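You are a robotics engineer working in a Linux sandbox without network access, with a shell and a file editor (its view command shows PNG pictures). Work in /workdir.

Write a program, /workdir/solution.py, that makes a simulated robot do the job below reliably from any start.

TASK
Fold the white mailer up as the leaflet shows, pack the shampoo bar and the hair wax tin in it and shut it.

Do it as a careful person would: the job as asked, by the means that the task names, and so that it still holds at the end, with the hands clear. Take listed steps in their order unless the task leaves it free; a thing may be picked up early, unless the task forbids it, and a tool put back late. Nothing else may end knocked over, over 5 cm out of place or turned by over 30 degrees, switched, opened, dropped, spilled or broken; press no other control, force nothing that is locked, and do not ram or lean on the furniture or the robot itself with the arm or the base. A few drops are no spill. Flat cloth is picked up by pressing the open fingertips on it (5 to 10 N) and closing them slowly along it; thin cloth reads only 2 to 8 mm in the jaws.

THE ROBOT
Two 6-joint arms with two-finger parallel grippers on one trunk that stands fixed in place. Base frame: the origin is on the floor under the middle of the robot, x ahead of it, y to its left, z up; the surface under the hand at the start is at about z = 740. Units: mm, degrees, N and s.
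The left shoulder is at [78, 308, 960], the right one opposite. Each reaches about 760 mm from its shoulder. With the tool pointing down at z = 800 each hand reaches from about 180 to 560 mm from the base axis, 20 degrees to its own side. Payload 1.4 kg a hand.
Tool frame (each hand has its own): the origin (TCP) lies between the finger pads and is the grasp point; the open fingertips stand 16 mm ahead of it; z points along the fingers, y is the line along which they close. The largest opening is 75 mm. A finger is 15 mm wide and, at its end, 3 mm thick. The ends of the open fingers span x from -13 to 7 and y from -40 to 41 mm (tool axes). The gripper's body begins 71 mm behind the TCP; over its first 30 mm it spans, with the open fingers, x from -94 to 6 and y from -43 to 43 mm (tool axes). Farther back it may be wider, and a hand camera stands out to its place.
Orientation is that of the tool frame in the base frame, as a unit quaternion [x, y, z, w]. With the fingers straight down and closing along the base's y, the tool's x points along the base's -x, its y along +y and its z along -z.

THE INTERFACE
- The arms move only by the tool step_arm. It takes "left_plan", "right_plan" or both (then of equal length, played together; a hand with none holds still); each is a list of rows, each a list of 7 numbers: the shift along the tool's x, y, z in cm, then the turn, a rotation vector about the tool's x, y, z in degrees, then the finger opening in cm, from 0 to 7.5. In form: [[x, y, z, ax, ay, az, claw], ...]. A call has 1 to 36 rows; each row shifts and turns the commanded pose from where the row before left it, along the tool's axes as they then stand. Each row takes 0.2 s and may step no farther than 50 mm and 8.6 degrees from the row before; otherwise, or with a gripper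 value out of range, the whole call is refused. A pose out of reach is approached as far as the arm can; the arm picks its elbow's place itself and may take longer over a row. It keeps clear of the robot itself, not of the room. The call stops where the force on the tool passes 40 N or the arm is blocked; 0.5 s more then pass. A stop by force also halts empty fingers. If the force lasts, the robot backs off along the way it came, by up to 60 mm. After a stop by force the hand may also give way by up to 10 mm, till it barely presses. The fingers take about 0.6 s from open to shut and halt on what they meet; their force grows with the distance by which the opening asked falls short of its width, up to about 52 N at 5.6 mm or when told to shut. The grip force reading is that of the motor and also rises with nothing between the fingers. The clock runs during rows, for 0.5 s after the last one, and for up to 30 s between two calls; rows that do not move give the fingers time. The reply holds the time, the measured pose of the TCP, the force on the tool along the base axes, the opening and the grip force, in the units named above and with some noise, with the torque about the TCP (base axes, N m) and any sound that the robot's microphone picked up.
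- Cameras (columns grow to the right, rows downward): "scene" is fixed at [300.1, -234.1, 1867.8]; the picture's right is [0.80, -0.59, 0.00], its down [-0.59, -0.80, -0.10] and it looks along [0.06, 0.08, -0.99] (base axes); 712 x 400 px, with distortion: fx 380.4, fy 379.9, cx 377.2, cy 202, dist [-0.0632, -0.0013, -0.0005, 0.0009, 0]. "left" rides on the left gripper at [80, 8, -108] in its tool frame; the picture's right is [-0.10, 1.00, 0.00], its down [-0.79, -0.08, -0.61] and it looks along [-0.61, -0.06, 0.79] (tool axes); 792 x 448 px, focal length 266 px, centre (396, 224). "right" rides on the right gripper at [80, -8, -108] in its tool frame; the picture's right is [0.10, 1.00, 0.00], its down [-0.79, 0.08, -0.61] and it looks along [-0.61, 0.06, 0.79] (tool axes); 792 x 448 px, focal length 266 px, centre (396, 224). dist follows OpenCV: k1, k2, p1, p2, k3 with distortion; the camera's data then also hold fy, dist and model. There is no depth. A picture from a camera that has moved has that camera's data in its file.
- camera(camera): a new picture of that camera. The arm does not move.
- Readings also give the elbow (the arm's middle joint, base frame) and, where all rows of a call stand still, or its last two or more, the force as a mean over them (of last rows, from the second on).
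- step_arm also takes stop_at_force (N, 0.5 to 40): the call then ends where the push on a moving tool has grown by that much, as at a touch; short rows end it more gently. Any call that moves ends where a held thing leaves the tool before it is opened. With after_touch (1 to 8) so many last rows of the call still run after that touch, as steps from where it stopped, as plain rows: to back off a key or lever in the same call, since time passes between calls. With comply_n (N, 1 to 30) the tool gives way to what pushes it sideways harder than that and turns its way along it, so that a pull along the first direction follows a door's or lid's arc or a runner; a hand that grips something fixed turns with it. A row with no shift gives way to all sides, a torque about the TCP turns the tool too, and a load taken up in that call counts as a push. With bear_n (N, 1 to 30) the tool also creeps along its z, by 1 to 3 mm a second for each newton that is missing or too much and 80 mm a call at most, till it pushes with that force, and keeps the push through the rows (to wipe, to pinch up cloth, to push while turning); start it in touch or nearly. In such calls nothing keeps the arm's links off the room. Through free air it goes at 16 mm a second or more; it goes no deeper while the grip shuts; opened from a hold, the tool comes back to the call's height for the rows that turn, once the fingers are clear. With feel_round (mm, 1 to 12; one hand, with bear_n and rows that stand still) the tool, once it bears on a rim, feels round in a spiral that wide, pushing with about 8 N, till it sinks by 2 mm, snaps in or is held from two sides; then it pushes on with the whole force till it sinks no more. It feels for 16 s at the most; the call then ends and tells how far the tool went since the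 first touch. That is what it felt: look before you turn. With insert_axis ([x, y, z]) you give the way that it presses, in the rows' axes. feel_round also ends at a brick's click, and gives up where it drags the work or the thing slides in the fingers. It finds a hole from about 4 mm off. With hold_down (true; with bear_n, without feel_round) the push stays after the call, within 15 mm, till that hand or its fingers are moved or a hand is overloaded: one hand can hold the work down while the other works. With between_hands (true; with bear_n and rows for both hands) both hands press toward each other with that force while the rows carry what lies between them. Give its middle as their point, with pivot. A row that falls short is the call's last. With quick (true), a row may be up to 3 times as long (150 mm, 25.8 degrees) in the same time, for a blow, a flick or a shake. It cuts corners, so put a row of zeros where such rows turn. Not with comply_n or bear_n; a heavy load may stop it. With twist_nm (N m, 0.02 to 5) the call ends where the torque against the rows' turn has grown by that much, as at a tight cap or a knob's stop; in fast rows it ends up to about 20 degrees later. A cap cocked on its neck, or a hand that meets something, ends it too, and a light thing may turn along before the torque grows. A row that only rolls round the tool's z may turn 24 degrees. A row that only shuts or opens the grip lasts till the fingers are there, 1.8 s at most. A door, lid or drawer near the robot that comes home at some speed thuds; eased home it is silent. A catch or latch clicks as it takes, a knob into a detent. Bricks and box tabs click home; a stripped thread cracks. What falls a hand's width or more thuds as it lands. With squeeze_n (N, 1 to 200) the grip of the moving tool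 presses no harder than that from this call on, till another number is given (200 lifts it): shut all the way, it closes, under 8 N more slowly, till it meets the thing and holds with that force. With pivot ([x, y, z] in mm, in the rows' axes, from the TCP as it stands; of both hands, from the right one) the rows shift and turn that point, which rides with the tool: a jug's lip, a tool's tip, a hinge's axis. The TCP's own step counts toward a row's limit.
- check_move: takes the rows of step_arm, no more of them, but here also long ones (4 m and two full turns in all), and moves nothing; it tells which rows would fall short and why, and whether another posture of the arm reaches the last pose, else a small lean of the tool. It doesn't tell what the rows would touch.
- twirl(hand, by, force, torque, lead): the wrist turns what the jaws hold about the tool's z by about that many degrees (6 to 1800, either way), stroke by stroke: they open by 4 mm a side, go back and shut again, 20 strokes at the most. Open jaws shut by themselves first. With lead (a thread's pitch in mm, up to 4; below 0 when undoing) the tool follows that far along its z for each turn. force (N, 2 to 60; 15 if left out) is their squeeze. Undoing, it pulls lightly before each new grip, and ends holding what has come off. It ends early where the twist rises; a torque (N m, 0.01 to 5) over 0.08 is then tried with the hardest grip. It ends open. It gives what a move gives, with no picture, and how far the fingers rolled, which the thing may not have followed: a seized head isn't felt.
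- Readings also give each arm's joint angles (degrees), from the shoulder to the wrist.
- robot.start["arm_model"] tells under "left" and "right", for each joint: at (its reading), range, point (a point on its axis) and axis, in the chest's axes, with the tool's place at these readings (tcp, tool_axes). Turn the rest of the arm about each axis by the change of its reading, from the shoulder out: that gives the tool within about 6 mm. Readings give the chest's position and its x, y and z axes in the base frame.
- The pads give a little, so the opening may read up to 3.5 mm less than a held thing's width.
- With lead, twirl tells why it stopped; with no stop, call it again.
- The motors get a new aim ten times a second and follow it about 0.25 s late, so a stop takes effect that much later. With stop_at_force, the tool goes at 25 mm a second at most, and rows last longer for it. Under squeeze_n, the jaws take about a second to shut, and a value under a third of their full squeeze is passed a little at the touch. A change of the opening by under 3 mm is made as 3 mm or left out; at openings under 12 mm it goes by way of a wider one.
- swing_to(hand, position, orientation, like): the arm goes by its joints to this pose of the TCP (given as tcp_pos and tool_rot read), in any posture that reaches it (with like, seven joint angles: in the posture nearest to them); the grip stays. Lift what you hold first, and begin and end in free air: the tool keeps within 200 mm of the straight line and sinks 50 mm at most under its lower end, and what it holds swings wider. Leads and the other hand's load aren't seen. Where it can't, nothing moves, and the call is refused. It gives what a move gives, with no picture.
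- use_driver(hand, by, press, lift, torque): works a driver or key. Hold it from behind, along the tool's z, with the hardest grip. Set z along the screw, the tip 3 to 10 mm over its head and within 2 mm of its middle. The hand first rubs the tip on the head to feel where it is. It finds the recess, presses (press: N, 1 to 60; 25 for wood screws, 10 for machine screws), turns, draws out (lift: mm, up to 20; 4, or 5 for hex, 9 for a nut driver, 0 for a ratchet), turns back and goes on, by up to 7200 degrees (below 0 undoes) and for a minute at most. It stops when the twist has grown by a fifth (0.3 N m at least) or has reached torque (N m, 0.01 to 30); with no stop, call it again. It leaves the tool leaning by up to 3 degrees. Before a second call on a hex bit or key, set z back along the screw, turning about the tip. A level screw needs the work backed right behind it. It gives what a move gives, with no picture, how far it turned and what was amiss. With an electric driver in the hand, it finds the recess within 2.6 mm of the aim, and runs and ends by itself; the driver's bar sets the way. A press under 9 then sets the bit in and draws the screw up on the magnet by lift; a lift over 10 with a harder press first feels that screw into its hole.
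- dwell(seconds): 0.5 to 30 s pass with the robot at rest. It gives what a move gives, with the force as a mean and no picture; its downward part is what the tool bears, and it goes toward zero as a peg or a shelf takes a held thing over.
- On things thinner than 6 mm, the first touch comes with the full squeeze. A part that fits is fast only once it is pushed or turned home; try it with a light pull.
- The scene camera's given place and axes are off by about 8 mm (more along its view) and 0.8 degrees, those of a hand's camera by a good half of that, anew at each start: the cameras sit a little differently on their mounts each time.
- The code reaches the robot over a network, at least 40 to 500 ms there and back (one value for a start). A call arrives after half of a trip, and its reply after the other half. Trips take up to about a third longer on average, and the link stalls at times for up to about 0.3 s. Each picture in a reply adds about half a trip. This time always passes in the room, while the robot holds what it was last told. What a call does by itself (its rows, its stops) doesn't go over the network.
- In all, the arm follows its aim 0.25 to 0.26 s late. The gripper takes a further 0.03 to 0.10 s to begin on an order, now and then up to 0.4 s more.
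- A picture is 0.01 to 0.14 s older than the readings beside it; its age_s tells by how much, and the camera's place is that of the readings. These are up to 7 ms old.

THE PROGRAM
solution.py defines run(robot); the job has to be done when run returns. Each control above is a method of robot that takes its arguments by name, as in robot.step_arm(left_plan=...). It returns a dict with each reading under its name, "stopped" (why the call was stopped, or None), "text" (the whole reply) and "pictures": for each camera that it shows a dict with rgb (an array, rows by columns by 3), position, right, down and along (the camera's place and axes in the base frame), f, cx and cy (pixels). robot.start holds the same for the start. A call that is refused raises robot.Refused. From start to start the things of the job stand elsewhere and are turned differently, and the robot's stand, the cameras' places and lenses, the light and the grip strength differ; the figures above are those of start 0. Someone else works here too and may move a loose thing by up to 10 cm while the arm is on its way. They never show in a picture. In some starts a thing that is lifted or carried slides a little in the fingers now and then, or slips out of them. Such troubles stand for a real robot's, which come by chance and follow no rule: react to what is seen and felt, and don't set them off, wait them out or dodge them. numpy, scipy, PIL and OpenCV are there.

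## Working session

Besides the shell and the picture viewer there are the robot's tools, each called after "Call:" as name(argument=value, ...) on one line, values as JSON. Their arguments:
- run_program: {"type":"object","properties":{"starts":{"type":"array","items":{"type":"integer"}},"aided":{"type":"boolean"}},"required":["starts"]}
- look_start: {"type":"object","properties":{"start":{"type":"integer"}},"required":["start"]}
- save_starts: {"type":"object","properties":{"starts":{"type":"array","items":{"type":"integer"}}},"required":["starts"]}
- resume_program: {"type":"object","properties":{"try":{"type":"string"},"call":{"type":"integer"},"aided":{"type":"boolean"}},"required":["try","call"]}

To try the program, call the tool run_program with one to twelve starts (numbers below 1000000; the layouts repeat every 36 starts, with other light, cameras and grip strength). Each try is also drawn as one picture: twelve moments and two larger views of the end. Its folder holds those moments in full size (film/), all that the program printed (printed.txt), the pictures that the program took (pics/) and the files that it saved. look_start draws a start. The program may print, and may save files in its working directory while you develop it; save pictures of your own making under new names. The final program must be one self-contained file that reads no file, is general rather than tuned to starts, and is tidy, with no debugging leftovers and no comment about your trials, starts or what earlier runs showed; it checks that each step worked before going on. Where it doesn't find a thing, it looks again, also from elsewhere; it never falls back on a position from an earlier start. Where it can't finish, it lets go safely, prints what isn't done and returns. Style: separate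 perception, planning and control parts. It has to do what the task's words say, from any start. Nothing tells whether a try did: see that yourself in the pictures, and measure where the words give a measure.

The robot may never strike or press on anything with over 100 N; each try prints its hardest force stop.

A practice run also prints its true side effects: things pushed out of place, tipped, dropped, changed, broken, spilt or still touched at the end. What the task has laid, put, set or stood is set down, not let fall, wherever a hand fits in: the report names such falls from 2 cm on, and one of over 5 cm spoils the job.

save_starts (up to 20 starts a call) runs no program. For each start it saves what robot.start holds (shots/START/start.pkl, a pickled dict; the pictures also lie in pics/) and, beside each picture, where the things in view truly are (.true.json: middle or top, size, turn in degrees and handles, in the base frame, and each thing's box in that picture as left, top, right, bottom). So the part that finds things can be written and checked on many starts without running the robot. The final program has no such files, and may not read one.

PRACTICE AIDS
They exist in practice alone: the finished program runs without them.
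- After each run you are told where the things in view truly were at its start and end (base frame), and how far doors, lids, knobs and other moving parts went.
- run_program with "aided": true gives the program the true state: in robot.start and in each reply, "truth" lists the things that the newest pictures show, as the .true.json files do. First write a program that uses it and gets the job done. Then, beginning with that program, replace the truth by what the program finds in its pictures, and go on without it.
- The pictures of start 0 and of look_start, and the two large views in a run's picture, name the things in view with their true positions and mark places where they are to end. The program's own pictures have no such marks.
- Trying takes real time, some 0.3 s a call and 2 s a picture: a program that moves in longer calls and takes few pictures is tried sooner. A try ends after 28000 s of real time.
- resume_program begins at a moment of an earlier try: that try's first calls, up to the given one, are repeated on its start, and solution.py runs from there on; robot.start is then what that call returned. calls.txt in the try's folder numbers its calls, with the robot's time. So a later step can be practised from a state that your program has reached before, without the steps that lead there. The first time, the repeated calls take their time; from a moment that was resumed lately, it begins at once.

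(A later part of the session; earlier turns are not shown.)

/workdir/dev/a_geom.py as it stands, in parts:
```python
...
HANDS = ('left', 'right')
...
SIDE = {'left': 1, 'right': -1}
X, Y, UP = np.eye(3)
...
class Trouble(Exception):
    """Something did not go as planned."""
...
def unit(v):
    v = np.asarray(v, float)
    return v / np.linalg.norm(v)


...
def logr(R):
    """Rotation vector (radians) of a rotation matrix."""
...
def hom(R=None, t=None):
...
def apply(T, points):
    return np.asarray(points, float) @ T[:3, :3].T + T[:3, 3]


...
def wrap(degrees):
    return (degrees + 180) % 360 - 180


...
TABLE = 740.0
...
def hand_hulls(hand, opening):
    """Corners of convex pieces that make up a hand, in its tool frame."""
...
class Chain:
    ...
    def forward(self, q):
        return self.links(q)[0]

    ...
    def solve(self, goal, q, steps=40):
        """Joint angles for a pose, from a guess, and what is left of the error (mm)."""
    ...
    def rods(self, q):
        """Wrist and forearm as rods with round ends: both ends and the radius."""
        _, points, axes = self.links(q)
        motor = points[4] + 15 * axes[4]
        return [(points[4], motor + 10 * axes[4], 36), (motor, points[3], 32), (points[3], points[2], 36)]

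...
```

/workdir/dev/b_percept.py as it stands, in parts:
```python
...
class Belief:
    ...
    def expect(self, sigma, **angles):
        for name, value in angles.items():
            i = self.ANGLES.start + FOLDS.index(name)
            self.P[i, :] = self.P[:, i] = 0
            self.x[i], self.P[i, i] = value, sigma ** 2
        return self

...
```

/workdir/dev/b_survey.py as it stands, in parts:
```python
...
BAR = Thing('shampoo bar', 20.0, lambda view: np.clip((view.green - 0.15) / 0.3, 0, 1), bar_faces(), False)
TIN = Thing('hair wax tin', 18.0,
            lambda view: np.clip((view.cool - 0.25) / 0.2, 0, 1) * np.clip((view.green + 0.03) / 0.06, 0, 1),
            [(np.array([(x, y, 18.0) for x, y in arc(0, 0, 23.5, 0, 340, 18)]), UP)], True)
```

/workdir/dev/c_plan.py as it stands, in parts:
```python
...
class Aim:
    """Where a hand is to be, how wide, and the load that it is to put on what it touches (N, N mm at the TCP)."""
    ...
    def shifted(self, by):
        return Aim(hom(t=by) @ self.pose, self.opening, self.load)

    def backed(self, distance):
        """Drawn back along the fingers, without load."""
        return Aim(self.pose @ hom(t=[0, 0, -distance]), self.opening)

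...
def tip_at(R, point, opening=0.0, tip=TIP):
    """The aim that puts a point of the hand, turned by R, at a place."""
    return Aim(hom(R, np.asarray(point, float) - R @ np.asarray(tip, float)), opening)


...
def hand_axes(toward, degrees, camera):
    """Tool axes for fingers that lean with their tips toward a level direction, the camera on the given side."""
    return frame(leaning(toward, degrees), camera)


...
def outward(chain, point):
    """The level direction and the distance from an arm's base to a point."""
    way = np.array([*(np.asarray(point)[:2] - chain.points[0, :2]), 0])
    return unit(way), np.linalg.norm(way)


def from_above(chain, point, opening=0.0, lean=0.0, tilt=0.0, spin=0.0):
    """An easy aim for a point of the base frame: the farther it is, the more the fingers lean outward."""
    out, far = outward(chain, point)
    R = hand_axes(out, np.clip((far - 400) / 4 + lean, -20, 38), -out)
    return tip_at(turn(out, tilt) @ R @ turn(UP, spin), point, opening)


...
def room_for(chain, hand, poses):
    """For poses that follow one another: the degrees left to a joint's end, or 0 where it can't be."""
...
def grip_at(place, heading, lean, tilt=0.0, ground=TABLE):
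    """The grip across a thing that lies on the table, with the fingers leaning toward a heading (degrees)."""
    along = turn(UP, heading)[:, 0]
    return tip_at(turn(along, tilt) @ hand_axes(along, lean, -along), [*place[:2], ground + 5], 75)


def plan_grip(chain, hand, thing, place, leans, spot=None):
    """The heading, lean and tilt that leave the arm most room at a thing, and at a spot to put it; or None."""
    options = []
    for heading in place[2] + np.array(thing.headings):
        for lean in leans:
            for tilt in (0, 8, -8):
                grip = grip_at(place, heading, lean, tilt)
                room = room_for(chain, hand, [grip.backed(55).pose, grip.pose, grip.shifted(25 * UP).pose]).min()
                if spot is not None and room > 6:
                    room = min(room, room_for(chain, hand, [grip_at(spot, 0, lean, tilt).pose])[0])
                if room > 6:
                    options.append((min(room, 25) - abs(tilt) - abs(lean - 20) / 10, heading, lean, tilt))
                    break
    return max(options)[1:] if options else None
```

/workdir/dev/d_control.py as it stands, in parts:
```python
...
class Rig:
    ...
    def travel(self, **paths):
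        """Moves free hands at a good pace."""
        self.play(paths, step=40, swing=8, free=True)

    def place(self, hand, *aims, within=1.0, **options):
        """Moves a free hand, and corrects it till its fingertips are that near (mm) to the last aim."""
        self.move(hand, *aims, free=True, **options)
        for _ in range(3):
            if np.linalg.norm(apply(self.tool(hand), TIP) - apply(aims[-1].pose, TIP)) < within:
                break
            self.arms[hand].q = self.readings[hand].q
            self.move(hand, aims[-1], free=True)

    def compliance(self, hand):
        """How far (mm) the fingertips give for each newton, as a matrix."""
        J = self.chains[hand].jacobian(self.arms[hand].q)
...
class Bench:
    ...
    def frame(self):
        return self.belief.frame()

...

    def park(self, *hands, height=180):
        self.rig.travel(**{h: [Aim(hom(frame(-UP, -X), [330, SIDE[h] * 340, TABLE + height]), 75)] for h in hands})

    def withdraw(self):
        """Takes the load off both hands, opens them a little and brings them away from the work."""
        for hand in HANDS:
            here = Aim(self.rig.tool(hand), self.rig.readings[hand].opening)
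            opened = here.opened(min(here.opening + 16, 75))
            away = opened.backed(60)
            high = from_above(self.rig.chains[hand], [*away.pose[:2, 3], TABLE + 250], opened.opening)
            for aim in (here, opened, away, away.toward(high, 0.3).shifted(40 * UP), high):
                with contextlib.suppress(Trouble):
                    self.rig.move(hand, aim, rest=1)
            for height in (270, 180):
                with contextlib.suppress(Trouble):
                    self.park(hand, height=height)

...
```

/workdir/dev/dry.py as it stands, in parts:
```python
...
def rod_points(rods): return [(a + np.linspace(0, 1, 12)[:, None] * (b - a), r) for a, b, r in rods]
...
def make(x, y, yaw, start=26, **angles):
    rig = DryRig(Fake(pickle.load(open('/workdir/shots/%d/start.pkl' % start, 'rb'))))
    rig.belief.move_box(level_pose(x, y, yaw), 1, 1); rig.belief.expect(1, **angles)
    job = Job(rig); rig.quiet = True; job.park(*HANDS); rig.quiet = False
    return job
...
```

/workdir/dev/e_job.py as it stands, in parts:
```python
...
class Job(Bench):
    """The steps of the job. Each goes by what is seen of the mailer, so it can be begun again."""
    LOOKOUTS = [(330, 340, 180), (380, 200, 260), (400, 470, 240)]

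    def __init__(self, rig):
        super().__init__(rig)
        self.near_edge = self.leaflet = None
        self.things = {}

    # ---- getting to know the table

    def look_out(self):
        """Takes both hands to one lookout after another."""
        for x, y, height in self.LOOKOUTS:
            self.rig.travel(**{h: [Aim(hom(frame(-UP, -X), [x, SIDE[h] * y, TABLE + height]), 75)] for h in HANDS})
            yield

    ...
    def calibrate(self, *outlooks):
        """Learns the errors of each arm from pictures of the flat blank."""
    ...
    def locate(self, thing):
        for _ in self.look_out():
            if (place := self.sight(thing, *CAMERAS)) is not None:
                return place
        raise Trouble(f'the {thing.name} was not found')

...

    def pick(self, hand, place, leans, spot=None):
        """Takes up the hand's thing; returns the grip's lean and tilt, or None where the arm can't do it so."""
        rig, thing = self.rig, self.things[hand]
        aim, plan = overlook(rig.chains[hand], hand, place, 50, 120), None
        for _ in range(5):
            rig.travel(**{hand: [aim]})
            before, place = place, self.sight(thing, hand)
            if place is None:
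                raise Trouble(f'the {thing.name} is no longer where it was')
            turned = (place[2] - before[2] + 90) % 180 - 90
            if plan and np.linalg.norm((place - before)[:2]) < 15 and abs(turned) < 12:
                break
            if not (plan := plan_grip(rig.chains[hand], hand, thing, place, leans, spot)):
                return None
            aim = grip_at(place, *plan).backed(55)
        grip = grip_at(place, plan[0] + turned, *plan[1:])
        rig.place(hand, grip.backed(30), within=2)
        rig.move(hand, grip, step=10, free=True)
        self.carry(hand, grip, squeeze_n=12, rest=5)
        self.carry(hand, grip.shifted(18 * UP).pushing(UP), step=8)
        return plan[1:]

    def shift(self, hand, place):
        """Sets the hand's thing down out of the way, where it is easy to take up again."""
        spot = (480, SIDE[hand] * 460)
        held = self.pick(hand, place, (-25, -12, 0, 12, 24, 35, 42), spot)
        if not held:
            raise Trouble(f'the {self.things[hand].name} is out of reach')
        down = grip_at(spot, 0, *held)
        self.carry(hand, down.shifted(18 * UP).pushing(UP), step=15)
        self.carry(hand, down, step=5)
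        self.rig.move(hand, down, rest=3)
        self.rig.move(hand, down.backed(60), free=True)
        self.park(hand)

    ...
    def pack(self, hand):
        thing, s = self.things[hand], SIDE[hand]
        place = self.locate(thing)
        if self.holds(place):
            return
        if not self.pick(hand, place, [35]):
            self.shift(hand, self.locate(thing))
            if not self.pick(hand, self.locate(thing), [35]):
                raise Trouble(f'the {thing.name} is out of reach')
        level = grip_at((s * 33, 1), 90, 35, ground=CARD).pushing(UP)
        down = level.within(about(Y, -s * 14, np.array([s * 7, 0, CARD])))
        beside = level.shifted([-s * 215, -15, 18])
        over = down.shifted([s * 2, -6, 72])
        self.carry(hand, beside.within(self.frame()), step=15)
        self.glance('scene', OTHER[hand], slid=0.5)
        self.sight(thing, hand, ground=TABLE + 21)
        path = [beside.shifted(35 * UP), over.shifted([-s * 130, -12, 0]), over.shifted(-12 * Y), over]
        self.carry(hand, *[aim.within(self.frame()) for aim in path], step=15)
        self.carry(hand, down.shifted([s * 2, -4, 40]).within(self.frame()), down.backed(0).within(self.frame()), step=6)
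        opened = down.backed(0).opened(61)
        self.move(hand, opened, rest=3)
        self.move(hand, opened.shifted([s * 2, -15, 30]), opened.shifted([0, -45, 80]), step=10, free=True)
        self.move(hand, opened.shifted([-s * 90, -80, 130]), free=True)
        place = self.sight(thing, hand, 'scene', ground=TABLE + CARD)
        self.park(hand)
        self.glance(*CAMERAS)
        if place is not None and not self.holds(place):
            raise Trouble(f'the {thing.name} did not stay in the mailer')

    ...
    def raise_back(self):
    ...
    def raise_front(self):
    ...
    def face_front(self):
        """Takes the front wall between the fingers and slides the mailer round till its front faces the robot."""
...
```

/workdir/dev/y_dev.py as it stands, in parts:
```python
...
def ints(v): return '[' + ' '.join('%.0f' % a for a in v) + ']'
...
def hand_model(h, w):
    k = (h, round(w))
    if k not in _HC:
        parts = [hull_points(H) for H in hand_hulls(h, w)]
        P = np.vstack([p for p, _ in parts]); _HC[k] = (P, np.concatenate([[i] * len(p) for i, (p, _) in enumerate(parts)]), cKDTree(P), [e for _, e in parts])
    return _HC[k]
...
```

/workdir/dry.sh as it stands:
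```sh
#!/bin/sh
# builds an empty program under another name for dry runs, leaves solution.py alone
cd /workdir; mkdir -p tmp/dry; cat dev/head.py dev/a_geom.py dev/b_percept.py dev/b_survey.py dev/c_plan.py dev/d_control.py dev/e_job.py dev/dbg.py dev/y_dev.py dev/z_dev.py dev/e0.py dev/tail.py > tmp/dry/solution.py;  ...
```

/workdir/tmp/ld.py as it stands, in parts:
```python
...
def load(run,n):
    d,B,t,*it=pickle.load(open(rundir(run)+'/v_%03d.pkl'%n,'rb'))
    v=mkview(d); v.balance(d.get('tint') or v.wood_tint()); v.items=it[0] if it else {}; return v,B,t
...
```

```bash
cd /workdir && cat > tmp/d6.py <<'EOF'
exec(open('/workdir/dev/dry.py').read())
job=make(400,0,0); ch=job.rig.chains['left']
for h in (5,60,100,150,250):
    print('height',h)
    for far in (260,290,320,350,400,450,500,550,600):
        row=[]
        for lean in (-20,-10,0,10,20,30,40):
            out=unit([1,-0.6,0]); p=ch.points[0]*[1,1,0]+out*far+(TABLE+h)*UP
            a=tip_at(hand_axes(out,lean,-out),p)
            row.append('%3d:%3.0f'%(lean,room_for(ch,'left',[a.pose])[0]))
        print('  ',far,' '.join(row))
EOF
./dry.sh tmp/d6.py
```

```text
height 5
   260 -20: 35 -10: 48   0:  0  10:  0  20:  0  30:  0  40:  0
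   290 -20: 30 -10: 44   0: 58  10: 46  20:  0  30:  0  40:  0
   320 -20: 25 -10: 39   0: 54  10: 54  20: 42  30:  0  40:  0
   350 -20: 18 -10: 34   0: 49  10: 62  20: 49  30: 38  40: 27
   400 -20:  0 -10: 23   0: 41  10: 58  20: 63  30: 51  40: 40
   450 -20:  0 -10:  0   0: 29  10: 49  20: 68  30: 65  40: 53
   500 -20:  0 -10:  0   0:  0  10: 33  20: 55  30: 72  40: 67
   550 -20:  0 -10:  0   0:  0  10:  0  20: 30  30: 53  40: 68
   600 -20:  0 -10:  0   0:  0  10:  0  20:  0  30: 26  40: 50
height 60
   260 -20: 26 -10: 38   0:  0  10:  0  20:  0  30:  0  40:  0
   290 -20: 22 -10: 34   0: 46  10: 50  20:  0  30:  0  40:  0
   320 -20: 16 -10: 30   0: 43  10: 57  20: 45  30:  0  40:  0
   350 -20: 10 -10: 25   0: 40  10: 54  20: 53  30: 41  40: 30
   400 -20:  0 -10: 14   0: 32  10: 48  20: 64  30: 54  40: 42
   450 -20:  0 -10:  0   0: 20  10: 40  20: 58  30: 68  40: 55
   500 -20:  0 -10:  0   0:  0  10: 27  20: 50  30: 69  40: 69
   550 -20:  0 -10:  0   0:  0  10:  0  20: 24  30: 50  40: 68
   600 -20:  0 -10:  0   0:  0  10:  0  20:  0  30: 21  40: 48
height 100
   260 -20: 19 -10: 29   0:  0  10:  0  20:  0  30:  0  40:  0
   290 -20: 15 -10: 26   0: 38  10: 50  20:  0  30:  0  40:  0
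   320 -20:  9 -10: 23   0: 35  10: 48  20: 50  30:  0  40:  0
   350 -20:  3 -10: 18   0: 32  10: 46  20: 57  30: 45  40: 34
   400 -20:  0 -10:  7   0: 25  10: 41  20: 56  30: 57  40: 45
   450 -20:  0 -10:  0   0: 12  10: 33  20: 51  30: 68  40: 58
   500 -20:  0 -10:  0   0:  0  10: 19  20: 43  30: 62  40: 72
   550 -20:  0 -10:  0   0:  0  10:  0  20: 15  30: 46  40: 65
   600 -20:  0 -10:  0   0:  0  10:  0  20:  0  30: 12  40: 44
height 150
   260 -20:  9 -10: 19   0: 29  10: 39  20: 45  30:  0  40:  0
   290 -20:  5 -10: 16   0: 27  10: 38  20: 49  30:  0  40:  0
   320 -20:  0 -10: 13   0: 25  10: 37  20: 49  30: 46  40:  0
   350 -20:  0 -10:  8   0: 22  10: 35  20: 49  30: 52  40: 40
   400 -20:  0 -10:  0   0: 14  10: 30  20: 46  30: 61  40: 51
   450 -20:  0 -10:  0   0:  0  10: 22  20: 41  30: 58  40: 63
   500 -20:  0 -10:  0   0:  0  10:  0  20: 32  30: 52  40: 71
   550 -20:  0 -10:  0   0:  0  10:  0  20:  0  30: 37  40: 59
   600 -20:  0 -10:  0   0:  0  10:  0  20:  0  30:  0  40: 36
height 250
   260 -20:  0 -10:  0   0:  6  10: 16  20: 25  30: 35  40: 44
   290 -20:  0 -10:  0   0:  5  10: 15  20: 26  30: 37  40: 48
   320 -20:  0 -10:  0   0:  2  10: 15  20: 26  30: 38  40: 51
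   350 -20:  0 -10:  0   0:  0  10: 13  20: 26  30: 39  40: 52
   400 -20:  0 -10:  0   0:  0  10:  7  20: 23  30: 38  40: 53
   450 -20:  0 -10:  0   0:  0  10:  0  20: 17  30: 35  40: 52
   500 -20:  0 -10:  0   0:  0  10:  0  20:  0  30: 29  40: 49
   550 -20:  0 -10:  0   0:  0  10:  0  20:  0  30:  0  40: 37
   600 -20:  0 -10:  0   0:  0  10:  0  20:  0  30:  0  40:  0
```

```bash
cd /workdir && python3 - <<'EOF'
import re
def sub(f,a,b):
    s=open(f).read(); assert s.count(a)==1,(f,a,s.count(a)); open(f,'w').write(s.replace(a,b))
sub('dev/c_plan.py','''the farther it is, the more the fingers lean outward."""
    out, far = outward(chain, point)
    R = hand_axes(out, np.clip((far - 400) / 4 + lean, -20, 38), -out)''','''the farther and higher, the more the fingers lean outward."""
    out, far = outward(chain, point)
    R = hand_axes(out, np.clip((far - 400) / 5 + (point[2] - TABLE) / 10 + lean, -12, 38), -out)''')
sub('dev/d_control.py','''    def park(self, *hands, height=180):
        self.rig.travel(**{h: [Aim(hom(frame(-UP, -X), [330, SIDE[h] * 340, TABLE + height]), 75)] for h in hands})
''','''    def park(self, *hands, at=(330, 340, 180)):
        """Takes open hands to their own sides, where their cameras overlook the table."""
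        points = {h: np.array(at) * [1, SIDE[h], 1] + TABLE * UP for h in hands}
        self.rig.travel(**{h: [from_above(self.rig.chains[h], points[h], 75, 10, 0, SIDE[h] * 20)] for h in hands})
''')
sub('dev/d_control.py','self.park(hand, height=height)','self.park(hand, at=(330, 340, height))')
sub('dev/e_job.py','''        for x, y, height in self.LOOKOUTS:
            self.rig.travel(**{h: [Aim(hom(frame(-UP, -X), [x, SIDE[h] * y, TABLE + height]), 75)] for h in HANDS})
''','''        for place in self.LOOKOUTS:
            self.park(*HANDS, at=place)
''')
sub('dev/e_job.py','LOOKOUTS = [(330, 340, 180), (380, 200, 260), (400, 470, 240)]','LOOKOUTS = [(330, 340, 180), (380, 230, 260), (400, 470, 260)]')
EOF
cat > tmp/d7.py <<'EOF'
exec(open('/workdir/dev/dry.py').read())
import time
P=np.load('/workdir/tmp/poses.npy'); IT=pickle.load(open('/workdir/tmp/items.pkl','rb')); E=pickle.load(open('/workdir/tmp/edges.pkl','rb'))
for n in range(36):
    x,y,yaw=P[n]; job=make(x,y,np.degrees(yaw),n); rig=job.rig; rig.quiet=True
    rig.worst_margin=(999,)
    job.calibrate((60, 150, 0, 0, -35), (30, 100, 15, 0, 35))
    m1=rig.worst_margin
    rig.worst_margin=(999,); list(job.look_out()); m2=rig.worst_margin
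    s=''
    for h,th in (('left',BAR),('right',TIN)):
        place=np.array(IT[n][th.name]); t=time.time()
        pl=plan_grip(rig.chains[h],h,th,place,(-25, -12, 0, 12, 24, 35, 42),(480,SIDE[h]*460))
        p2=plan_grip(rig.chains[h],h,th,place,[35])
        s+=' | %s far %.0f %s direct %s %.1fs'%(ints(place),outward(rig.chains[h],place)[1],pl and ints(pl),p2 and ints(p2),time.time()-t)
    print(n,'cal %.0f'%m1[0],'look %.0f'%m2[0],s,flush=True)
EOF
./dry.sh tmp/d7.py
```

```text
0 cal 24 look 24  | [527 154 -16] far 489 [-16 24 0] direct [-16 35 0] 0.8s | [380 -459 34] far 357 [364 24 0] direct [304 35 0] 4.2s
1 cal 24 look 24  | [620 158 40] far 578 [40 42 0] direct [40 35 0] 0.8s | [585 -242 14] far 528 [344 24 0] direct [344 35 0] 4.9s
2 cal 24 look 24  | [521 404 46] far 473 [46 24 0] direct [46 35 0] 0.7s | [539 -269 -123] far 480 [87 24 0] direct [57 35 0] 4.5s
3 cal 24 look 24  | [416 330 156] far 357 [336 24 0] direct [336 35 0] 0.7s | [341 -192 -88] far 301 [92 24 0] direct [92 35 0] 4.1s
4 cal 24 look 24  | [330 271 -54] far 272 [-54 24 0] direct [-54 35 0] 0.5s | [370 -248 -161] far 315 [79 24 0] direct [79 35 0] 3.9s
5 cal 24 look 24  | [275 219 174] far 230 None direct None 0.7s | [477 -337 152] far 419 [422 24 0] direct [422 35 0] 4.0s
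6 cal 20 look 24  | [374 177 83] far 337 [263 24 0] direct [263 35 0] 0.3s | [523 -425 58] far 480 [388 24 0] direct [388 35 0] 4.1s
7 cal 24 look 24  | [485 300 -66] far 425 [-66 24 0] direct [-66 35 0] 0.4s | [530 -364 44] far 474 [374 24 0] direct [374 35 0] 4.1s
8 cal 21 look 24  | [612 349 52] far 554 [52 35 0] direct [52 35 0] 0.8s | [521 -376 -35] far 467 [295 24 0] direct [295 35 0] 4.2s
9 cal 24 look 24  | [430 312 139] far 370 [319 24 0] direct [319 35 0] 0.7s | [461 -280 -127] far 401 [83 24 0] direct [53 35 0] 4.1s
10 cal 24 look 24  | [548 186 -29] far 501 [-29 24 0] direct [-29 35 0] 0.8s | [406 -292 165] far 346 [435 24 0] direct [435 35 0] 4.1s
11 cal 24 look 24  | [499 467 -15] far 470 [-15 24 0] direct [-15 35 0] 0.8s | [456 -199 -65] far 409 [85 24 0] direct [85 35 0] 4.1s
12 cal 24 look 24  | [516 260 57] far 458 [57 24 0] direct [57 35 0] 0.5s | [473 -325 128] far 414 [428 24 0] direct [428 35 0] 4.0s
13 cal 24 look 24  | [445 366 -110] far 391 [70 24 0] direct [70 35 0] 0.5s | [395 -441 124] far 363 [394 24 0] direct [394 35 0] 3.9s
14 cal 24 look 24  | [478 245 -77] far 421 [-77 24 0] direct [-77 35 0] 0.4s | [357 -276 55] far 298 [325 24 0] direct [295 35 0] 3.7s
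15 cal 20 look 24  | [371 112 48] far 363 [48 24 0] direct [48 35 0] 0.3s | [407 -410 -80] far 364 [40 24 0] direct [40 35 0] 4.0s
16 cal 24 look 24  | [398 476 -118] far 381 [62 24 0] direct [62 35 0] 0.7s | [503 -181 30] far 459 [360 24 0] direct [360 35 0] 4.2s
17 cal 24 look 24  | [445 332 31] far 386 [31 24 0] direct [31 35 0] 0.7s | [354 -328 -134] far 295 [76 24 0] direct [46 35 0] 3.8s
18 cal 20 look 24  | [252 315 -173] far 193 None direct None 0.8s | [348 -280 -12] far 289 [318 24 0] direct [48 35 0] 3.9s
19 cal 24 look 24  | [458 350 136] far 401 [316 24 0] direct [316 35 0] 0.6s | [323 -170 -32] far 293 [88 24 0] direct [88 35 0] 4.2s
20 cal 24 look 24  | [380 303 21] far 320 [21 24 0] direct None 0.6s | [358 -434 -47] far 327 [283 24 0] direct [283 35 0] 3.8s
21 cal 24 look 24  | [531 314 -39] far 471 [-39 24 0] direct [-39 35 0] 0.7s | [394 -381 -144] far 344 [66 24 0] direct [36 35 0] 3.9s
22 cal 24 look 24  | [490 274 -46] far 431 [-46 24 0] direct [-46 35 0] 0.7s | [410 -412 -7] far 368 [323 24 0] direct [323 35 0] 3.9s
23 cal 24 look 24  | [451 364 131] far 396 [311 24 0] direct [311 35 0] 0.5s | [496 -317 152] far 436 [422 24 0] direct [422 35 0] 4.1s
24 cal 24 look 24  | [313 245 -110] far 259 [70 12 0] direct [70 35 0] 0.3s | [385 -490 175] far 377 [385 24 0] direct [385 35 0] 3.9s
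25 cal 24 look 24  | [601 261 -72] far 543 [-72 35 0] direct [-72 35 0] 0.7s | [477 -329 31] far 418 [361 24 0] direct [361 35 0] 4.0s
26 cal 23 look 24  | [443 338 104] far 385 [284 24 0] direct [284 35 0] 0.2s | [366 -389 51] far 319 [381 24 0] direct [291 35 0] 4.0s
27 cal 24 look 24  | [530 269 -105] far 471 [75 24 0] direct [75 35 0] 0.3s | [461 -325 76] far 402 [406 24 0] direct [406 35 0] 4.2s
28 cal 24 look 24  | [556 131 -52] far 524 [-52 24 0] direct [-52 35 0] 0.9s | [411 -398 -79] far 365 [41 24 0] direct [41 35 0] 4.1s
29 cal 24 look 24  | [628 161 -59] far 585 [-59 35 0] direct [-59 35 0] 0.9s | [495 -358 -105] far 439 [75 24 0] direct [45 35 0] 4.2s
30 cal 24 look 24  | [308 391 -159] far 264 [21 0 0] direct None 0.7s | [443 -283 4] far 383 [334 24 0] direct [334 35 0] 4.2s
31 cal 20 look 24  | [404 411 132] far 361 [312 24 0] direct [312 35 0] 0.4s | [399 -132 10] far 378 [340 24 0] direct [340 35 0] 3.9s
32 cal 24 look 24  | [530 534 -167] far 525 [13 24 0] direct [13 35 0] 0.8s | [529 -151 48] far 492 [378 24 0] direct [378 35 0] 4.6s
33 cal 24 look 24  | [346 289 132] far 286 [312 24 0] direct [312 35 0] 0.6s | [345 -296 8] far 285 [308 24 0] direct [308 35 0] 4.2s
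34 cal 24 look 24  | [443 149 130] far 412 [310 24 0] direct [310 35 0] 0.7s | [492 -302 14] far 432 [344 24 0] direct [344 35 0] 4.2s
35 cal 22 look 24  | [358 288 164] far 298 [344 12 0] direct None 0.7s | [292 -452 54] far 278 [294 24 0] direct [264 35 0] 4.3s
```

```bash
cd /workdir && cat > tmp/d8.py <<'EOF'
exec(open('/workdir/dev/dry.py').read())
job=make(400,0,0); ch=job.rig.chains['left']
def detail(poses):
    out = outward(ch, poses[0][:3, 3])[0]
    q = np.radians([0, 30, 90, 60, 90, 0]); q[0] = -np.arctan2(out[1], out[0])
    q[5] = np.clip(-logr(ch.forward(q)[:3, :3].T @ poses[0][:3, :3])[2], *ch.limits[5])
    body=np.vstack(hand_hulls('left', 0)[-3:]); s=''
    for pose in poses:
        q, short = ch.solve(pose, q); x,_,z=apply(pose,body).T
        m = np.degrees(np.minimum(q - ch.limits[:, 0], ch.limits[:, 1] - q))
        s+=' | short %.0f j%d %.0f x %.0f'%(short,m.argmin()+1,m.min(),x[z<960].min())
    return s
for place in ([275,219,174],[252,315,-173],[252,250,0],[240,300,90]):
  print(place)
  for heading in (place[2],place[2]+180):
    for lean in (-35,-25,-18,-12,0,12,24):
        g=grip_at(place,heading,lean)
        print('  ',wrap(heading),lean,detail([g.backed(55).pose,g.pose,g.shifted(25*UP).pose]),detail([grip_at((480,460),0,lean).pose]),detail([grip_at((380,460),0,lean).pose]))
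EOF
./dry.sh tmp/d8.py
```

```text
[275, 219, 174]
   174 -35  | short 128 j3 0 x 55 | short 126 j3 0 x 87 | short 142 j3 0 x 87  | short 276 j3 0 x 465  | short 80 j3 0 x 365
   174 -25  | short 100 j3 0 x 89 | short 122 j3 0 x 112 | short 120 j3 0 x 112  | short 212 j3 0 x 438  | short 0 j4 11 x 338
   174 -18  | short 113 j6 0 x 148 | short 125 j6 0 x 133 | short 125 j6 0 x 133  | short 152 j3 0 x 420  | short 0 j4 23 x 320
   174 -12  | short 126 j6 0 x 163 | short 132 j6 0 x 153 | short 132 j6 0 x 174  | short 56 j3 0 x 406  | short 0 j4 32 x 306
   174 0  | short 147 j6 0 x 195 | short 147 j6 0 x 195 | short 147 j6 0 x 195  | short 0 j4 30 x 379  | short 0 j4 49 x 279
   174 12  | short 162 j6 0 x 232 | short 160 j6 0 x 220 | short 160 j6 0 x 220  | short 0 j4 52 x 350  | short 0 j3 62 x 250
   174 24  | short 175 j6 0 x 269 | short 171 j6 0 x 247 | short 171 j6 0 x 247  | short 0 j4 73 x 327  | short 0 j3 48 x 227
   -6 -35  | short 0 j4 11 x 291 | short 0 j4 23 x 259 | short 0 j4 20 x 259  | short 276 j3 0 x 465  | short 80 j3 0 x 365
   -6 -25  | short 0 j4 23 x 256 | short 0 j4 35 x 233 | short 0 j4 31 x 233  | short 212 j3 0 x 438  | short 0 j4 11 x 338
   -6 -18  | short 0 j4 31 x 232 | short 0 j4 43 x 215 | short 0 j4 39 x 215  | short 152 j3 0 x 420  | short 0 j4 23 x 320
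   -6 -12  | short 0 j4 38 x 212 | short 0 j4 50 x 200 | short 0 j4 45 x 200  | short 56 j3 0 x 406  | short 0 j4 32 x 306
   -6 0  | short 0 j3 45 x 174 | short 0 j3 41 x 174 | short 0 j3 43 x 174  | short 0 j4 30 x 379  | short 0 j4 49 x 279
   -6 12  | short 0 j3 31 x 134 | short 0 j3 29 x 145 | short 0 j3 30 x 145  | short 0 j4 52 x 350  | short 0 j3 62 x 250
   -6 24  | short 0 j3 17 x 100 | short 0 j3 16 x 122 | short 0 j3 18 x 122  | short 0 j4 73 x 327  | short 0 j3 48 x 227
[252, 315, -173]
   -173 -35  | short 91 j2 0 x 33 | short 212 j2 0 x 64 | short 197 j2 0 x 64  | short 276 j3 0 x 465  | short 80 j3 0 x 365
   -173 -25  | short 189 j3 0 x 66 | short 241 j3 0 x 89 | short 222 j3 0 x 89  | short 212 j3 0 x 438  | short 0 j4 11 x 338
   -173 -18  | short 179 j3 0 x 126 | short 204 j3 0 x 110 | short 194 j3 0 x 110  | short 152 j3 0 x 420  | short 0 j4 23 x 320
   -173 -12  | short 179 j6 0 x 140 | short 188 j3 0 x 130 | short 184 j3 0 x 151  | short 56 j3 0 x 406  | short 0 j4 32 x 306
   -173 0  | short 191 j6 0 x 173 | short 191 j6 0 x 173 | short 191 j6 0 x 173  | short 0 j4 30 x 379  | short 0 j4 49 x 279
   -173 12  | short 198 j6 0 x 209 | short 197 j6 0 x 197 | short 197 j6 0 x 197  | short 0 j4 52 x 350  | short 0 j3 62 x 250
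   -173 24  | short 204 j6 0 x 246 | short 202 j6 0 x 224 | short 202 j6 0 x 224  | short 0 j4 73 x 327  | short 0 j3 48 x 227
   7 -35  | short 0 j4 17 x 266 | short 0 j4 29 x 234 | short 0 j4 25 x 234  | short 276 j3 0 x 465  | short 80 j3 0 x 365
   7 -25  | short 0 j4 28 x 231 | short 0 j4 40 x 208 | short 0 j4 36 x 208  | short 212 j3 0 x 438  | short 0 j4 11 x 338
   7 -18  | short 0 j4 35 x 207 | short 0 j4 48 x 190 | short 0 j4 43 x 190  | short 152 j3 0 x 420  | short 0 j4 23 x 320
   7 -12  | short 0 j4 41 x 187 | short 0 j3 45 x 175 | short 0 j3 46 x 175  | short 56 j3 0 x 406  | short 0 j4 32 x 306
   7 0  | short 0 j3 37 x 149 | short 0 j3 32 x 149 | short 0 j3 34 x 149  | short 0 j4 30 x 379  | short 0 j4 49 x 279
   7 12  | short 0 j3 23 x 109 | short 0 j3 20 x 120 | short 0 j3 22 x 120  | short 0 j4 52 x 350  | short 0 j3 62 x 250
   7 24  | short 0 j3 9 x 75 | short 0 j3 7 x 97 | short 0 j3 10 x 97  | short 0 j4 73 x 327  | short 0 j3 48 x 227
[252, 250, 0]
   0 -35  | short 0 j4 17 x 268 | short 0 j4 29 x 237 | short 0 j4 25 x 237  | short 276 j3 0 x 465  | short 80 j3 0 x 365
   0 -25  | short 0 j4 28 x 234 | short 0 j4 40 x 210 | short 0 j4 35 x 210  | short 212 j3 0 x 438  | short 0 j4 11 x 338
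   0 -18  | short 0 j4 35 x 209 | short 0 j4 48 x 192 | short 0 j4 42 x 192  | short 152 j3 0 x 420  | short 0 j4 23 x 320
   0 -12  | short 0 j4 41 x 189 | short 0 j3 46 x 178 | short 0 j3 47 x 178  | short 56 j3 0 x 406  | short 0 j4 32 x 306
   0 0  | short 0 j3 38 x 151 | short 0 j3 34 x 151 | short 0 j3 35 x 151  | short 0 j4 30 x 379  | short 0 j4 49 x 279
   0 12  | short 0 j3 24 x 111 | short 0 j3 21 x 122 | short 0 j3 23 x 122  | short 0 j4 52 x 350  | short 0 j3 62 x 250
   0 24  | short 0 j3 11 x 76 | short 0 j3 9 x 99 | short 0 j3 12 x 99  | short 0 j4 73 x 327  | short 0 j3 48 x 227
   -180 -35  | short 98 j3 0 x 31 | short 81 j3 0 x 63 | short 178 j3 0 x 63  | short 276 j3 0 x 465  | short 80 j3 0 x 365
   -180 -25  | short 88 j3 0 x 65 | short 140 j3 0 x 88 | short 130 j3 0 x 88  | short 212 j3 0 x 438  | short 0 j4 11 x 338
   -180 -18  | short 96 j3 0 x 125 | short 123 j3 0 x 109 | short 116 j3 0 x 109  | short 152 j3 0 x 420  | short 0 j4 23 x 320
   -180 -12  | short 115 j6 0 x 139 | short 124 j3 0 x 129 | short 124 j6 0 x 151  | short 56 j3 0 x 406  | short 0 j4 32 x 306
   -180 0  | short 143 j6 0 x 172 | short 143 j6 0 x 172 | short 143 j6 0 x 172  | short 0 j4 30 x 379  | short 0 j4 49 x 279
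   -180 12  | short 161 j6 0 x 208 | short 158 j6 0 x 197 | short 158 j6 0 x 197  | short 0 j4 52 x 350  | short 0 j3 62 x 250
   -180 24  | short 175 j6 0 x 246 | short 171 j6 0 x 224 | short 171 j6 0 x 224  | short 0 j4 73 x 327  | short 0 j3 48 x 227
[240, 300, 90]
   90 -35  | short 0 j3 43 x 207 | short 0 j3 37 x 207 | short 0 j3 36 x 207  | short 276 j3 0 x 465  | short 80 j3 0 x 365
   90 -25  | short 0 j3 36 x 207 | short 0 j3 30 x 207 | short 0 j3 31 x 207  | short 212 j3 0 x 438  | short 0 j4 11 x 338
   90 -18  | short 0 j3 31 x 207 | short 0 j3 26 x 207 | short 0 j3 27 x 207  | short 152 j3 0 x 420  | short 0 j4 23 x 320
   90 -12  | short 0 j3 29 x 207 | short 0 j3 24 x 207 | short 0 j3 25 x 207  | short 56 j3 0 x 406  | short 0 j4 32 x 306
   90 0  | short 0 j3 25 x 207 | short 0 j3 20 x 207 | short 0 j3 22 x 207  | short 0 j4 30 x 379  | short 0 j4 49 x 279
   90 12  | short 0 j3 24 x 207 | short 0 j3 19 x 207 | short 0 j3 21 x 207  | short 0 j4 52 x 350  | short 0 j3 62 x 250
   90 24  | short 0 j6 10 x 207 | short 0 j6 17 x 207 | short 0 j6 17 x 207  | short 0 j4 73 x 327  | short 0 j3 48 x 227
   -90 -35  | short 0 j3 43 x 207 | short 0 j3 37 x 207 | short 0 j3 36 x 207  | short 276 j3 0 x 465  | short 80 j3 0 x 365
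   -90 -25  | short 0 j3 36 x 207 | short 0 j3 30 x 207 | short 0 j3 31 x 207  | short 212 j3 0 x 438  | short 0 j4 11 x 338
   -90 -18  | short 0 j3 31 x 207 | short 0 j3 26 x 207 | short 0 j3 27 x 207  | short 152 j3 0 x 420  | short 0 j4 23 x 320
   -90 -12  | short 0 j3 29 x 207 | short 0 j3 24 x 207 | short 0 j3 25 x 207  | short 56 j3 0 x 406  | short 0 j4 32 x 306
   -90 0  | short 0 j3 25 x 207 | short 0 j3 20 x 207 | short 0 j3 22 x 207  | short 0 j4 30 x 379  | short 0 j4 49 x 279
   -90 12  | short 0 j3 24 x 207 | short 0 j3 19 x 207 | short 0 j3 21 x 207  | short 0 j4 52 x 350  | short 0 j3 62 x 250
   -90 24  | short 0 j6 10 x 207 | short 0 j6 17 x 207 | short 0 j6 17 x 207  | short 0 j4 73 x 327  | short 0 j3 48 x 227
```

```bash
cd /workdir && cat > tmp/ed.py <<'EOF'
def sub(f,a,b):
    f='/workdir/dev/'+f
    s=open(f).read(); assert s.count(a)==1,(f,a,s.count(a)); open(f,'w').write(s.replace(a,b))
def between(f,a,b,new):
    """replaces from the start of a up to (not including) b"""
    f='/workdir/dev/'+f
    s=open(f).read(); assert s.count(a)==1,(f,a,s.count(a)); i=s.index(a); j=s.index(b,i+1) if b else len(s); open(f,'w').write(s[:i]+new+s[j:])
EOF
python3 - <<'EOF'
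exec(open('/workdir/tmp/ed.py').read())
between('c_plan.py','def plan_grip(',None,'''def aside(hand, lean, tilt):
    """The grip at a spot out of the way, where a thing can be set down with this lean of the fingers."""
    return grip_at((min(480, 460 + 4 * lean), SIDE[hand] * 460), 0, lean, tilt)


def plan_grip(chain, hand, thing, place, leans):
    """The heading, lean and tilt that leave the arm most room at a thing, or None."""
    options = []
    for heading in place[2] + np.array(thing.headings):
        if abs(wrap(heading)) > 135:
            continue
        for lean in leans:
            for tilt in (0, 8, -8):
                grip = grip_at(place, heading, lean, tilt)
                room = room_for(chain, hand, [grip.backed(55).pose, grip.pose, grip.shifted(25 * UP).pose]).min()
                if room > 6:
                    options.append((min(room, 25) - abs(tilt) - abs(lean - 20) / 10 - abs(wrap(heading)) / 90, heading, lean, tilt))
                    break
    return max(options)[1:] if options else None
''')
sub('e_job.py','def pick(self, hand, place, leans, spot=None):','def pick(self, hand, place, leans):')
sub('e_job.py','place, leans, spot)):','place, leans)):')
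sub('e_job.py','''        spot = (480, SIDE[hand] * 460)
        held = self.pick(hand, place, (-25, -12, 0, 12, 24, 35, 42), spot)
''','''        held = self.pick(hand, place, (-25, -12, 0, 12, 24, 35, 42))
''')
sub('e_job.py','down = grip_at(spot, 0, *held)','down = aside(hand, *held)')
sub('e_job.py','''        if not self.pick(hand, place, [35]):
            self.shift(hand, self.locate(thing))
            if not self.pick(hand, self.locate(thing), [35]):
                raise Trouble(f'the {thing.name} is out of reach')
''','''        for _ in range(3):
            if self.pick(hand, place, [35]):
                break
            self.shift(hand, self.locate(thing))
            place = self.locate(thing)
        else:
            raise Trouble(f'the {thing.name} is out of reach')
''')
EOF
cat > tmp/d9.py <<'EOF'
exec(open('/workdir/dev/dry.py').read())
import sys
LOW=[]
_ag=all_gaps
def all_gaps(rig,T,q,w,M,angles,hands):
    for h in hands:
        P=apply(T[h],hand_model(h,w[h])[0][::20]); 
        P=np.vstack([P]+[p-r*UP for p,r in rod_points(rig.chains[h].rods(q[h]))])
        LOW.append(P[P[:,2]<TABLE+32])
    return _ag(rig,T,q,w,M,angles,hands)
def low(tag):
    P=np.vstack(LOW); print('LOW',tag,ints(P.min(0)[:2]),ints(P.max(0)[:2])); LOW.clear()
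def glance(self,*cams,slid=0,fingertips=False,**bent):
    self.belief.expect(1,**bent)
    if 'lid' in bent and bent['lid']==5: self.belief.expect(1,lid=6)
Job.glance=glance
for x,yaw in ((351,179),(405,1),(425,1)):
    print('=====',x,yaw)
    job=make(x,0,yaw); job.near_edge=x-150; job.leaflet=x+225
    job.raise_back(); low('back'); job.raise_front(); low('front'); job.face_front(); low('turn')
EOF
time ./dry.sh tmp/d9.py
```

```text
===== 351 179
set_upright/bend:1321  margin 37 r j5@0 | l:wrist-tuck -25@9 l:f4-lid -18@9 l:body-tuck -15@8 l:f4-wingL -13@8 l:body-wingL -10@9 l:rod-tuck 3@8 l:body-lid 5@7
raise_back/set_upright:1553 margin 36 r j5@9 | l:f4-lid -16@0 l:f4-tuck -15@0 l:f4-wingL -13@0 l:rod-tuck 3@0 l:body-tuck 3@1 l:body-lid 4@1 l:body-wingL 4@1 r:body-wingL 5@11
LOW back [341 -368] [450 130]
raise_front/hold:1305  margin 25 r j4@0 | r:beam -5@3 r:body-lid 4@4
raise_front/hold:1305  margin 62 r j4@0 | r:beam -4@0 r:body-lid 4@0
raise_front/hold:1306  margin 62 r j4@1 | r:beam -4@0 r:body-lid 4@0
<module>/raise_front:1621 margin 36 l j5@0 | r:beam -4@0 r:body-lid 4@0
set_upright/bend:1321  margin 37 l j5@7 | r:beam -4@0 r:body-lid 4@0 r:body-front 6@4
raise_front/set_upright:1553 margin 37 l j5@2 | r:beam -4@0 r:body-lid 4@0 r:body-front 6@5
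raise_front/let_go:1310 margin 62 r j4@1 | r:beam -4@0 r:body-lid 4@0
raise_front/let_go:1311 margin 36 r j4@1 | r:beam -5@1
LOW front [314 -31] [432 212]
<module>/face_front:1640 margin -124 l j6@1 | 
<module>/face_front:1640 margin -124 l j6@0 | 
<module>/face_front:1641 margin -121 l j6@0 | 
<module>/face_front:1642 margin -117 l j6@0 | 
<module>/face_front:1645 margin -79 l j6@0 | l:f0-front -4@4 l:f1-front 5@6Traceback (most recent call last):
  File "/workdir/tmp/d9.py", line 20, in <module>
    job.raise_back(); low('back'); job.raise_front(); low('front'); job.face_front(); low('turn')
                                                                                      ~~~^^^^^^^^
  File "/workdir/tmp/d9.py", line 12, in low
    P=np.vstack(LOW); print('LOW',tag,ints(P.min(0)[:2]),ints(P.max(0)[:2])); LOW.clear()
                                           ~~~~~^^^
    return umr_minimum(a, axis, None, out, keepdims, initial, where)
ValueError: zero-size array to reduction operation minimum which has no identity

real	0m31.812s
user	0m31.313s
sys	0m0.188s
```

```bash
cd /workdir && grep -n "def face_front" -A32 tmp/dev_backup_074b/e_job.py; grep -n "def sides" -A8 tmp/dev_backup_074b/e_job.py;  grep -n "def raise_front" -A45 tmp/dev_backup_074b/e_job.py; grep -n "face_front\|turn_" dev/e[0-9]*.py
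```

```text
74:    def raise_front(self):
75-        near = self.axis(-X)
76-        holder, pusher = ('right', 'left') if self.axis(-Y) @ Y > 0 else ('left', 'right')
77-        angles = self.belief.angles()
78-        up, normal = panel_axes('tuck', angles)
79-        R = frame(-up * np.cos(0.4) - near * np.sin(0.4), near)
80-        grip = tip_at(R, on_panel('tuck', [0, 243, 0], angles), 30)
81-        self.place(holder, grip.backed(60).shifted(60 * Y), grip.backed(45), grip, within=2)
82-        self.move(holder, grip.opened(0), squeeze_n=15, rest=4); show(self.rig, holder, TIP, 'pinch')
83-        tipped = [grip.opened(0).within(about(-X, a, [0, 53, 0])) for a in (10, 20, 30)]
84-        self.move(holder, *tipped, step=10); show(self.rig, holder, TIP, 'tipped')
85-        stroke = Stroke('front', 44, 20 * near[0], lambda angle: hand_axes(Y, np.interp(angle, [90, 130], [48, 57]), near), {})
86-        self.glance(pusher)
87-        self.get_under(pusher, stroke, 112); show(self.rig, pusher, TIP, 'under')
88-        self.move(holder, *tipped[1::-1], grip.opened(0), step=10)
89-        self.move(holder, grip, rest=2)
90-        self.glance(pusher)
91-        R, x = turn(X, 8) @ hand_axes(-near, 25, near), 20 * near[0]
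92-        over = [tip_at(hand_axes(-near, 40, near), [x, y, 235]) for y in (70, 0)] + [tip_at(R, [x, 8, 70])]
93-        self.hold(holder, R, (x, 22), grip.backed(35), *over, force=24)
94-        self.glance(holder, pusher, loose=(4, 2))
95-        self.checkpoint()
96-        self.move(pusher, *stroke.aims(20, 70, 280, 250), step=8); show(self.rig, pusher, TIP, 'mid')
97-        self.set_upright(pusher, stroke, 70, 150)
98-        self.move(pusher, self.aim(pusher).shifted(-50 * Y + 30 * UP))
99-        self.let_go(holder, over[-1])
100-
101-    def turn_to(self, hand, goal):
102-        """Takes the front wall between the fingers and slides the mailer to a pose."""
103-        now, angles = self.frame(), self.belief.angles()
104-        s = -SIDE[hand]
105-        grip = tip_at(turn(X, 90 - angles['front']) @ hand_axes(-s * X, 25, s * X), on_panel('front', [s * 20, -90, 0], angles), 30)
106-        self.place(hand, grip.backed(45), grip, step=30, within=2)
107-        self.move(hand, grip.opened(0), squeeze_n=25, rest=4)
108-        held = inv(self.rig.tool(hand)) @ now
109-        self.rig.move(hand, *[grip.opened(0).within(blend(now, goal, u)) for u in np.linspace(0, 1, 9)[1:]], step=12, swing=5)
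110-        T = self.rig.tool(hand) @ held
111-        self.belief.place_box(T[0, 3], T[1, 3], np.degrees(np.arctan2(T[1, 0], T[0, 0])), 3, 2)
112-        self.move(hand, self.aim(hand).opened(30), rest=2)
113-        self.move(hand, self.aim(hand).backed(60), free=True)
114-
115-    def fold_ear(self, hand, ear, out, peak=156):
116-        angles = self.belief.angles()
117-        end = np.sign(PANELS[ear][3][0][1])
118-        first, last = np.array([(53, -8, 90), (58, -45, 82)] if end > 0 else [(45, -5, 20), (45, 20, 20)])
119-        axes = lambda angle: from_side(out, *(first + (last - first) * np.interp(angle, [20, 140], [0, 1])))
```

```bash
cd /workdir && grep -n "turn_to" -B6 -A6 dev/e[0-9]*.py tmp/d[1-4].py | head -80; cat dev/srch.py
```

```text
"""Fast clearance and joint margin of poses, for choosing orientations."""
import sys, pickle, itertools; sys.path.insert(0, '/workdir/tmp/dry')
import solution as S
from solution import *
START = pickle.load(open('/workdir/shots/26/start.pkl', 'rb'))
CH = {h: Chain(START, h) for h in HANDS}
_P = {n: (lambda g: g[inside(PANELS[n][3], g)])(np.mgrid[-214:215:7., -113:267:7.].reshape(2, -1).T) for n in NAMES}
_P = {n: np.vstack([np.c_[g, np.zeros(len(g))], EDGE_AT[EDGE_PANEL == i]]) for i, (n, g) in enumerate(_P.items())}
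LAB = np.concatenate([[i] * len(_P[n]) for i, n in enumerate(NAMES)])
def cloud(angles):
    PP = panel_poses(angles); return np.vstack([apply(PP[n], _P[n]) for n in NAMES]) + [0, 0, 1.5]
_E = {}
def planes(h, w):
    k = (h, round(w / 2))
    if k not in _E:
        H = hand_hulls(h, w)
        _E[k] = ([np.unique(np.round(ConvexHull(p).equations, 4), axis=0) for p in H], np.vstack([hull_points(p, 9)[0] for p in H]), np.vstack(H[10:]))
    return _E[k]
def dist(h, T, w, P):
    Yp = apply(inv(T), P); D = np.array([(Yp @ E[:, :3].T + E[:, 3]).max(1) for E in planes(h, w)[0]])
    return D.min(0), D.argmin(0)
def seg(P, a, b):
    d = b - a; u = np.clip((P - a) @ d / (d @ d), 0, 1)
    return np.linalg.norm(P - a - u[:, None] * d, axis=1)
def ik(h, T, q=None):
    c = CH[h]; best = None
    for q0 in ([q] if q is not None else []) + [rest_posture(c, T)]:
        q1, short = c.solve(T, q0, 60)
        m = np.degrees(np.minimum(q1 - c.limits[:, 0], c.limits[:, 1] - q1))
        if best is None or m.min() - short > best[1]: best = (q1, m.min() - short, int(m.argmin()) + 1)
        if short < 1: break
    return best
def judge(h, aim, P, M, q=None, touch=None, tip=TIP, near=22, other=None):
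    """Returns {what: gap}, q. touch: panels that the finger's end may touch."""
    T, w = aim.pose, aim.opening; out = {}
    q, m, j = ik(h, M @ T, q); out['j%d' % j] = m - 5
    if m < -5: return out, q
    t = apply(T, tip); r = np.linalg.norm(P - t, axis=1); k = r < 260
    own = np.isin(LAB, [NAMES.index(n) for n in touch or []])
    k &= ~(own & (r < near))
    d, part = dist(h, T, w, P[k]); d = d - 1.5 + 7 * own[k] * (part < 10)
    i = d.argmin(); out['%s-%s' % (PARTS[part[i]], NAMES[LAB[k][i]])] = d[i]
    rods = [(apply(inv(M), a), apply(inv(M), b), r) for a, b, r in CH[h].rods(q)]
    out['rod-box'] = min((seg(P, a, b) - r).min() for a, b, r in rods)
    C = apply(T, planes(h, w)[1]); far = np.linalg.norm(C - t, axis=1) > 45
    out['table'] = min(C[far, 2].min(), min(min(a[2], b[2]) - r for a, b, r in rods))
    B = apply(M, C); bm = lambda B: np.linalg.norm(np.maximum(0, np.c_[B[:, 0] - 175, 795 - B[:, 2], B[:, 2] - 925]), axis=1).min()
    out['beam'] = min([bm(B)] + [bm(apply(M, a + np.linspace(0, 1, 8)[:, None] * (b - a))) - r for a, b, r in rods]) - 5
    if other:
        oh, oa, orods = other
        out['hands'] = dist(oh, oa.pose, oa.opening, C)[0].min() - 8
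        OC = apply(oa.pose, planes(oh, oa.opening)[1])
        out['rods'] = min([(seg(C, a, b) - r).min() for a, b, r in orods] + [(seg(OC, a, b) - r).min() for a, b, r in rods] + [(seg(a + np.linspace(0, 1, 8)[:, None] * (b - a), c, d) - r - r2).min() for a, b, r in rods for c, d, r2 in orods]) - 8
    return out, q
def fixed(h, aim, M):
    q = ik(h, M @ aim.pose)[0]
    return h, aim, [(apply(inv(M), a), apply(inv(M), b), r) for a, b, r in CH[h].rods(q)]
def az(a): return np.array([np.cos(np.radians(a)), np.sin(np.radians(a)), 0])
def orient(shank, lean, roll):
    """shank: azimuth to which the body leans; roll 0 = camera down, 180 = camera up."""
    return hand_axes(-az(shank), lean, az(shank)) @ turn(UP, roll)
def worst(outs):
    return min(((v, k, i) for i, o in enumerate(outs) for k, v in o.items()))
```

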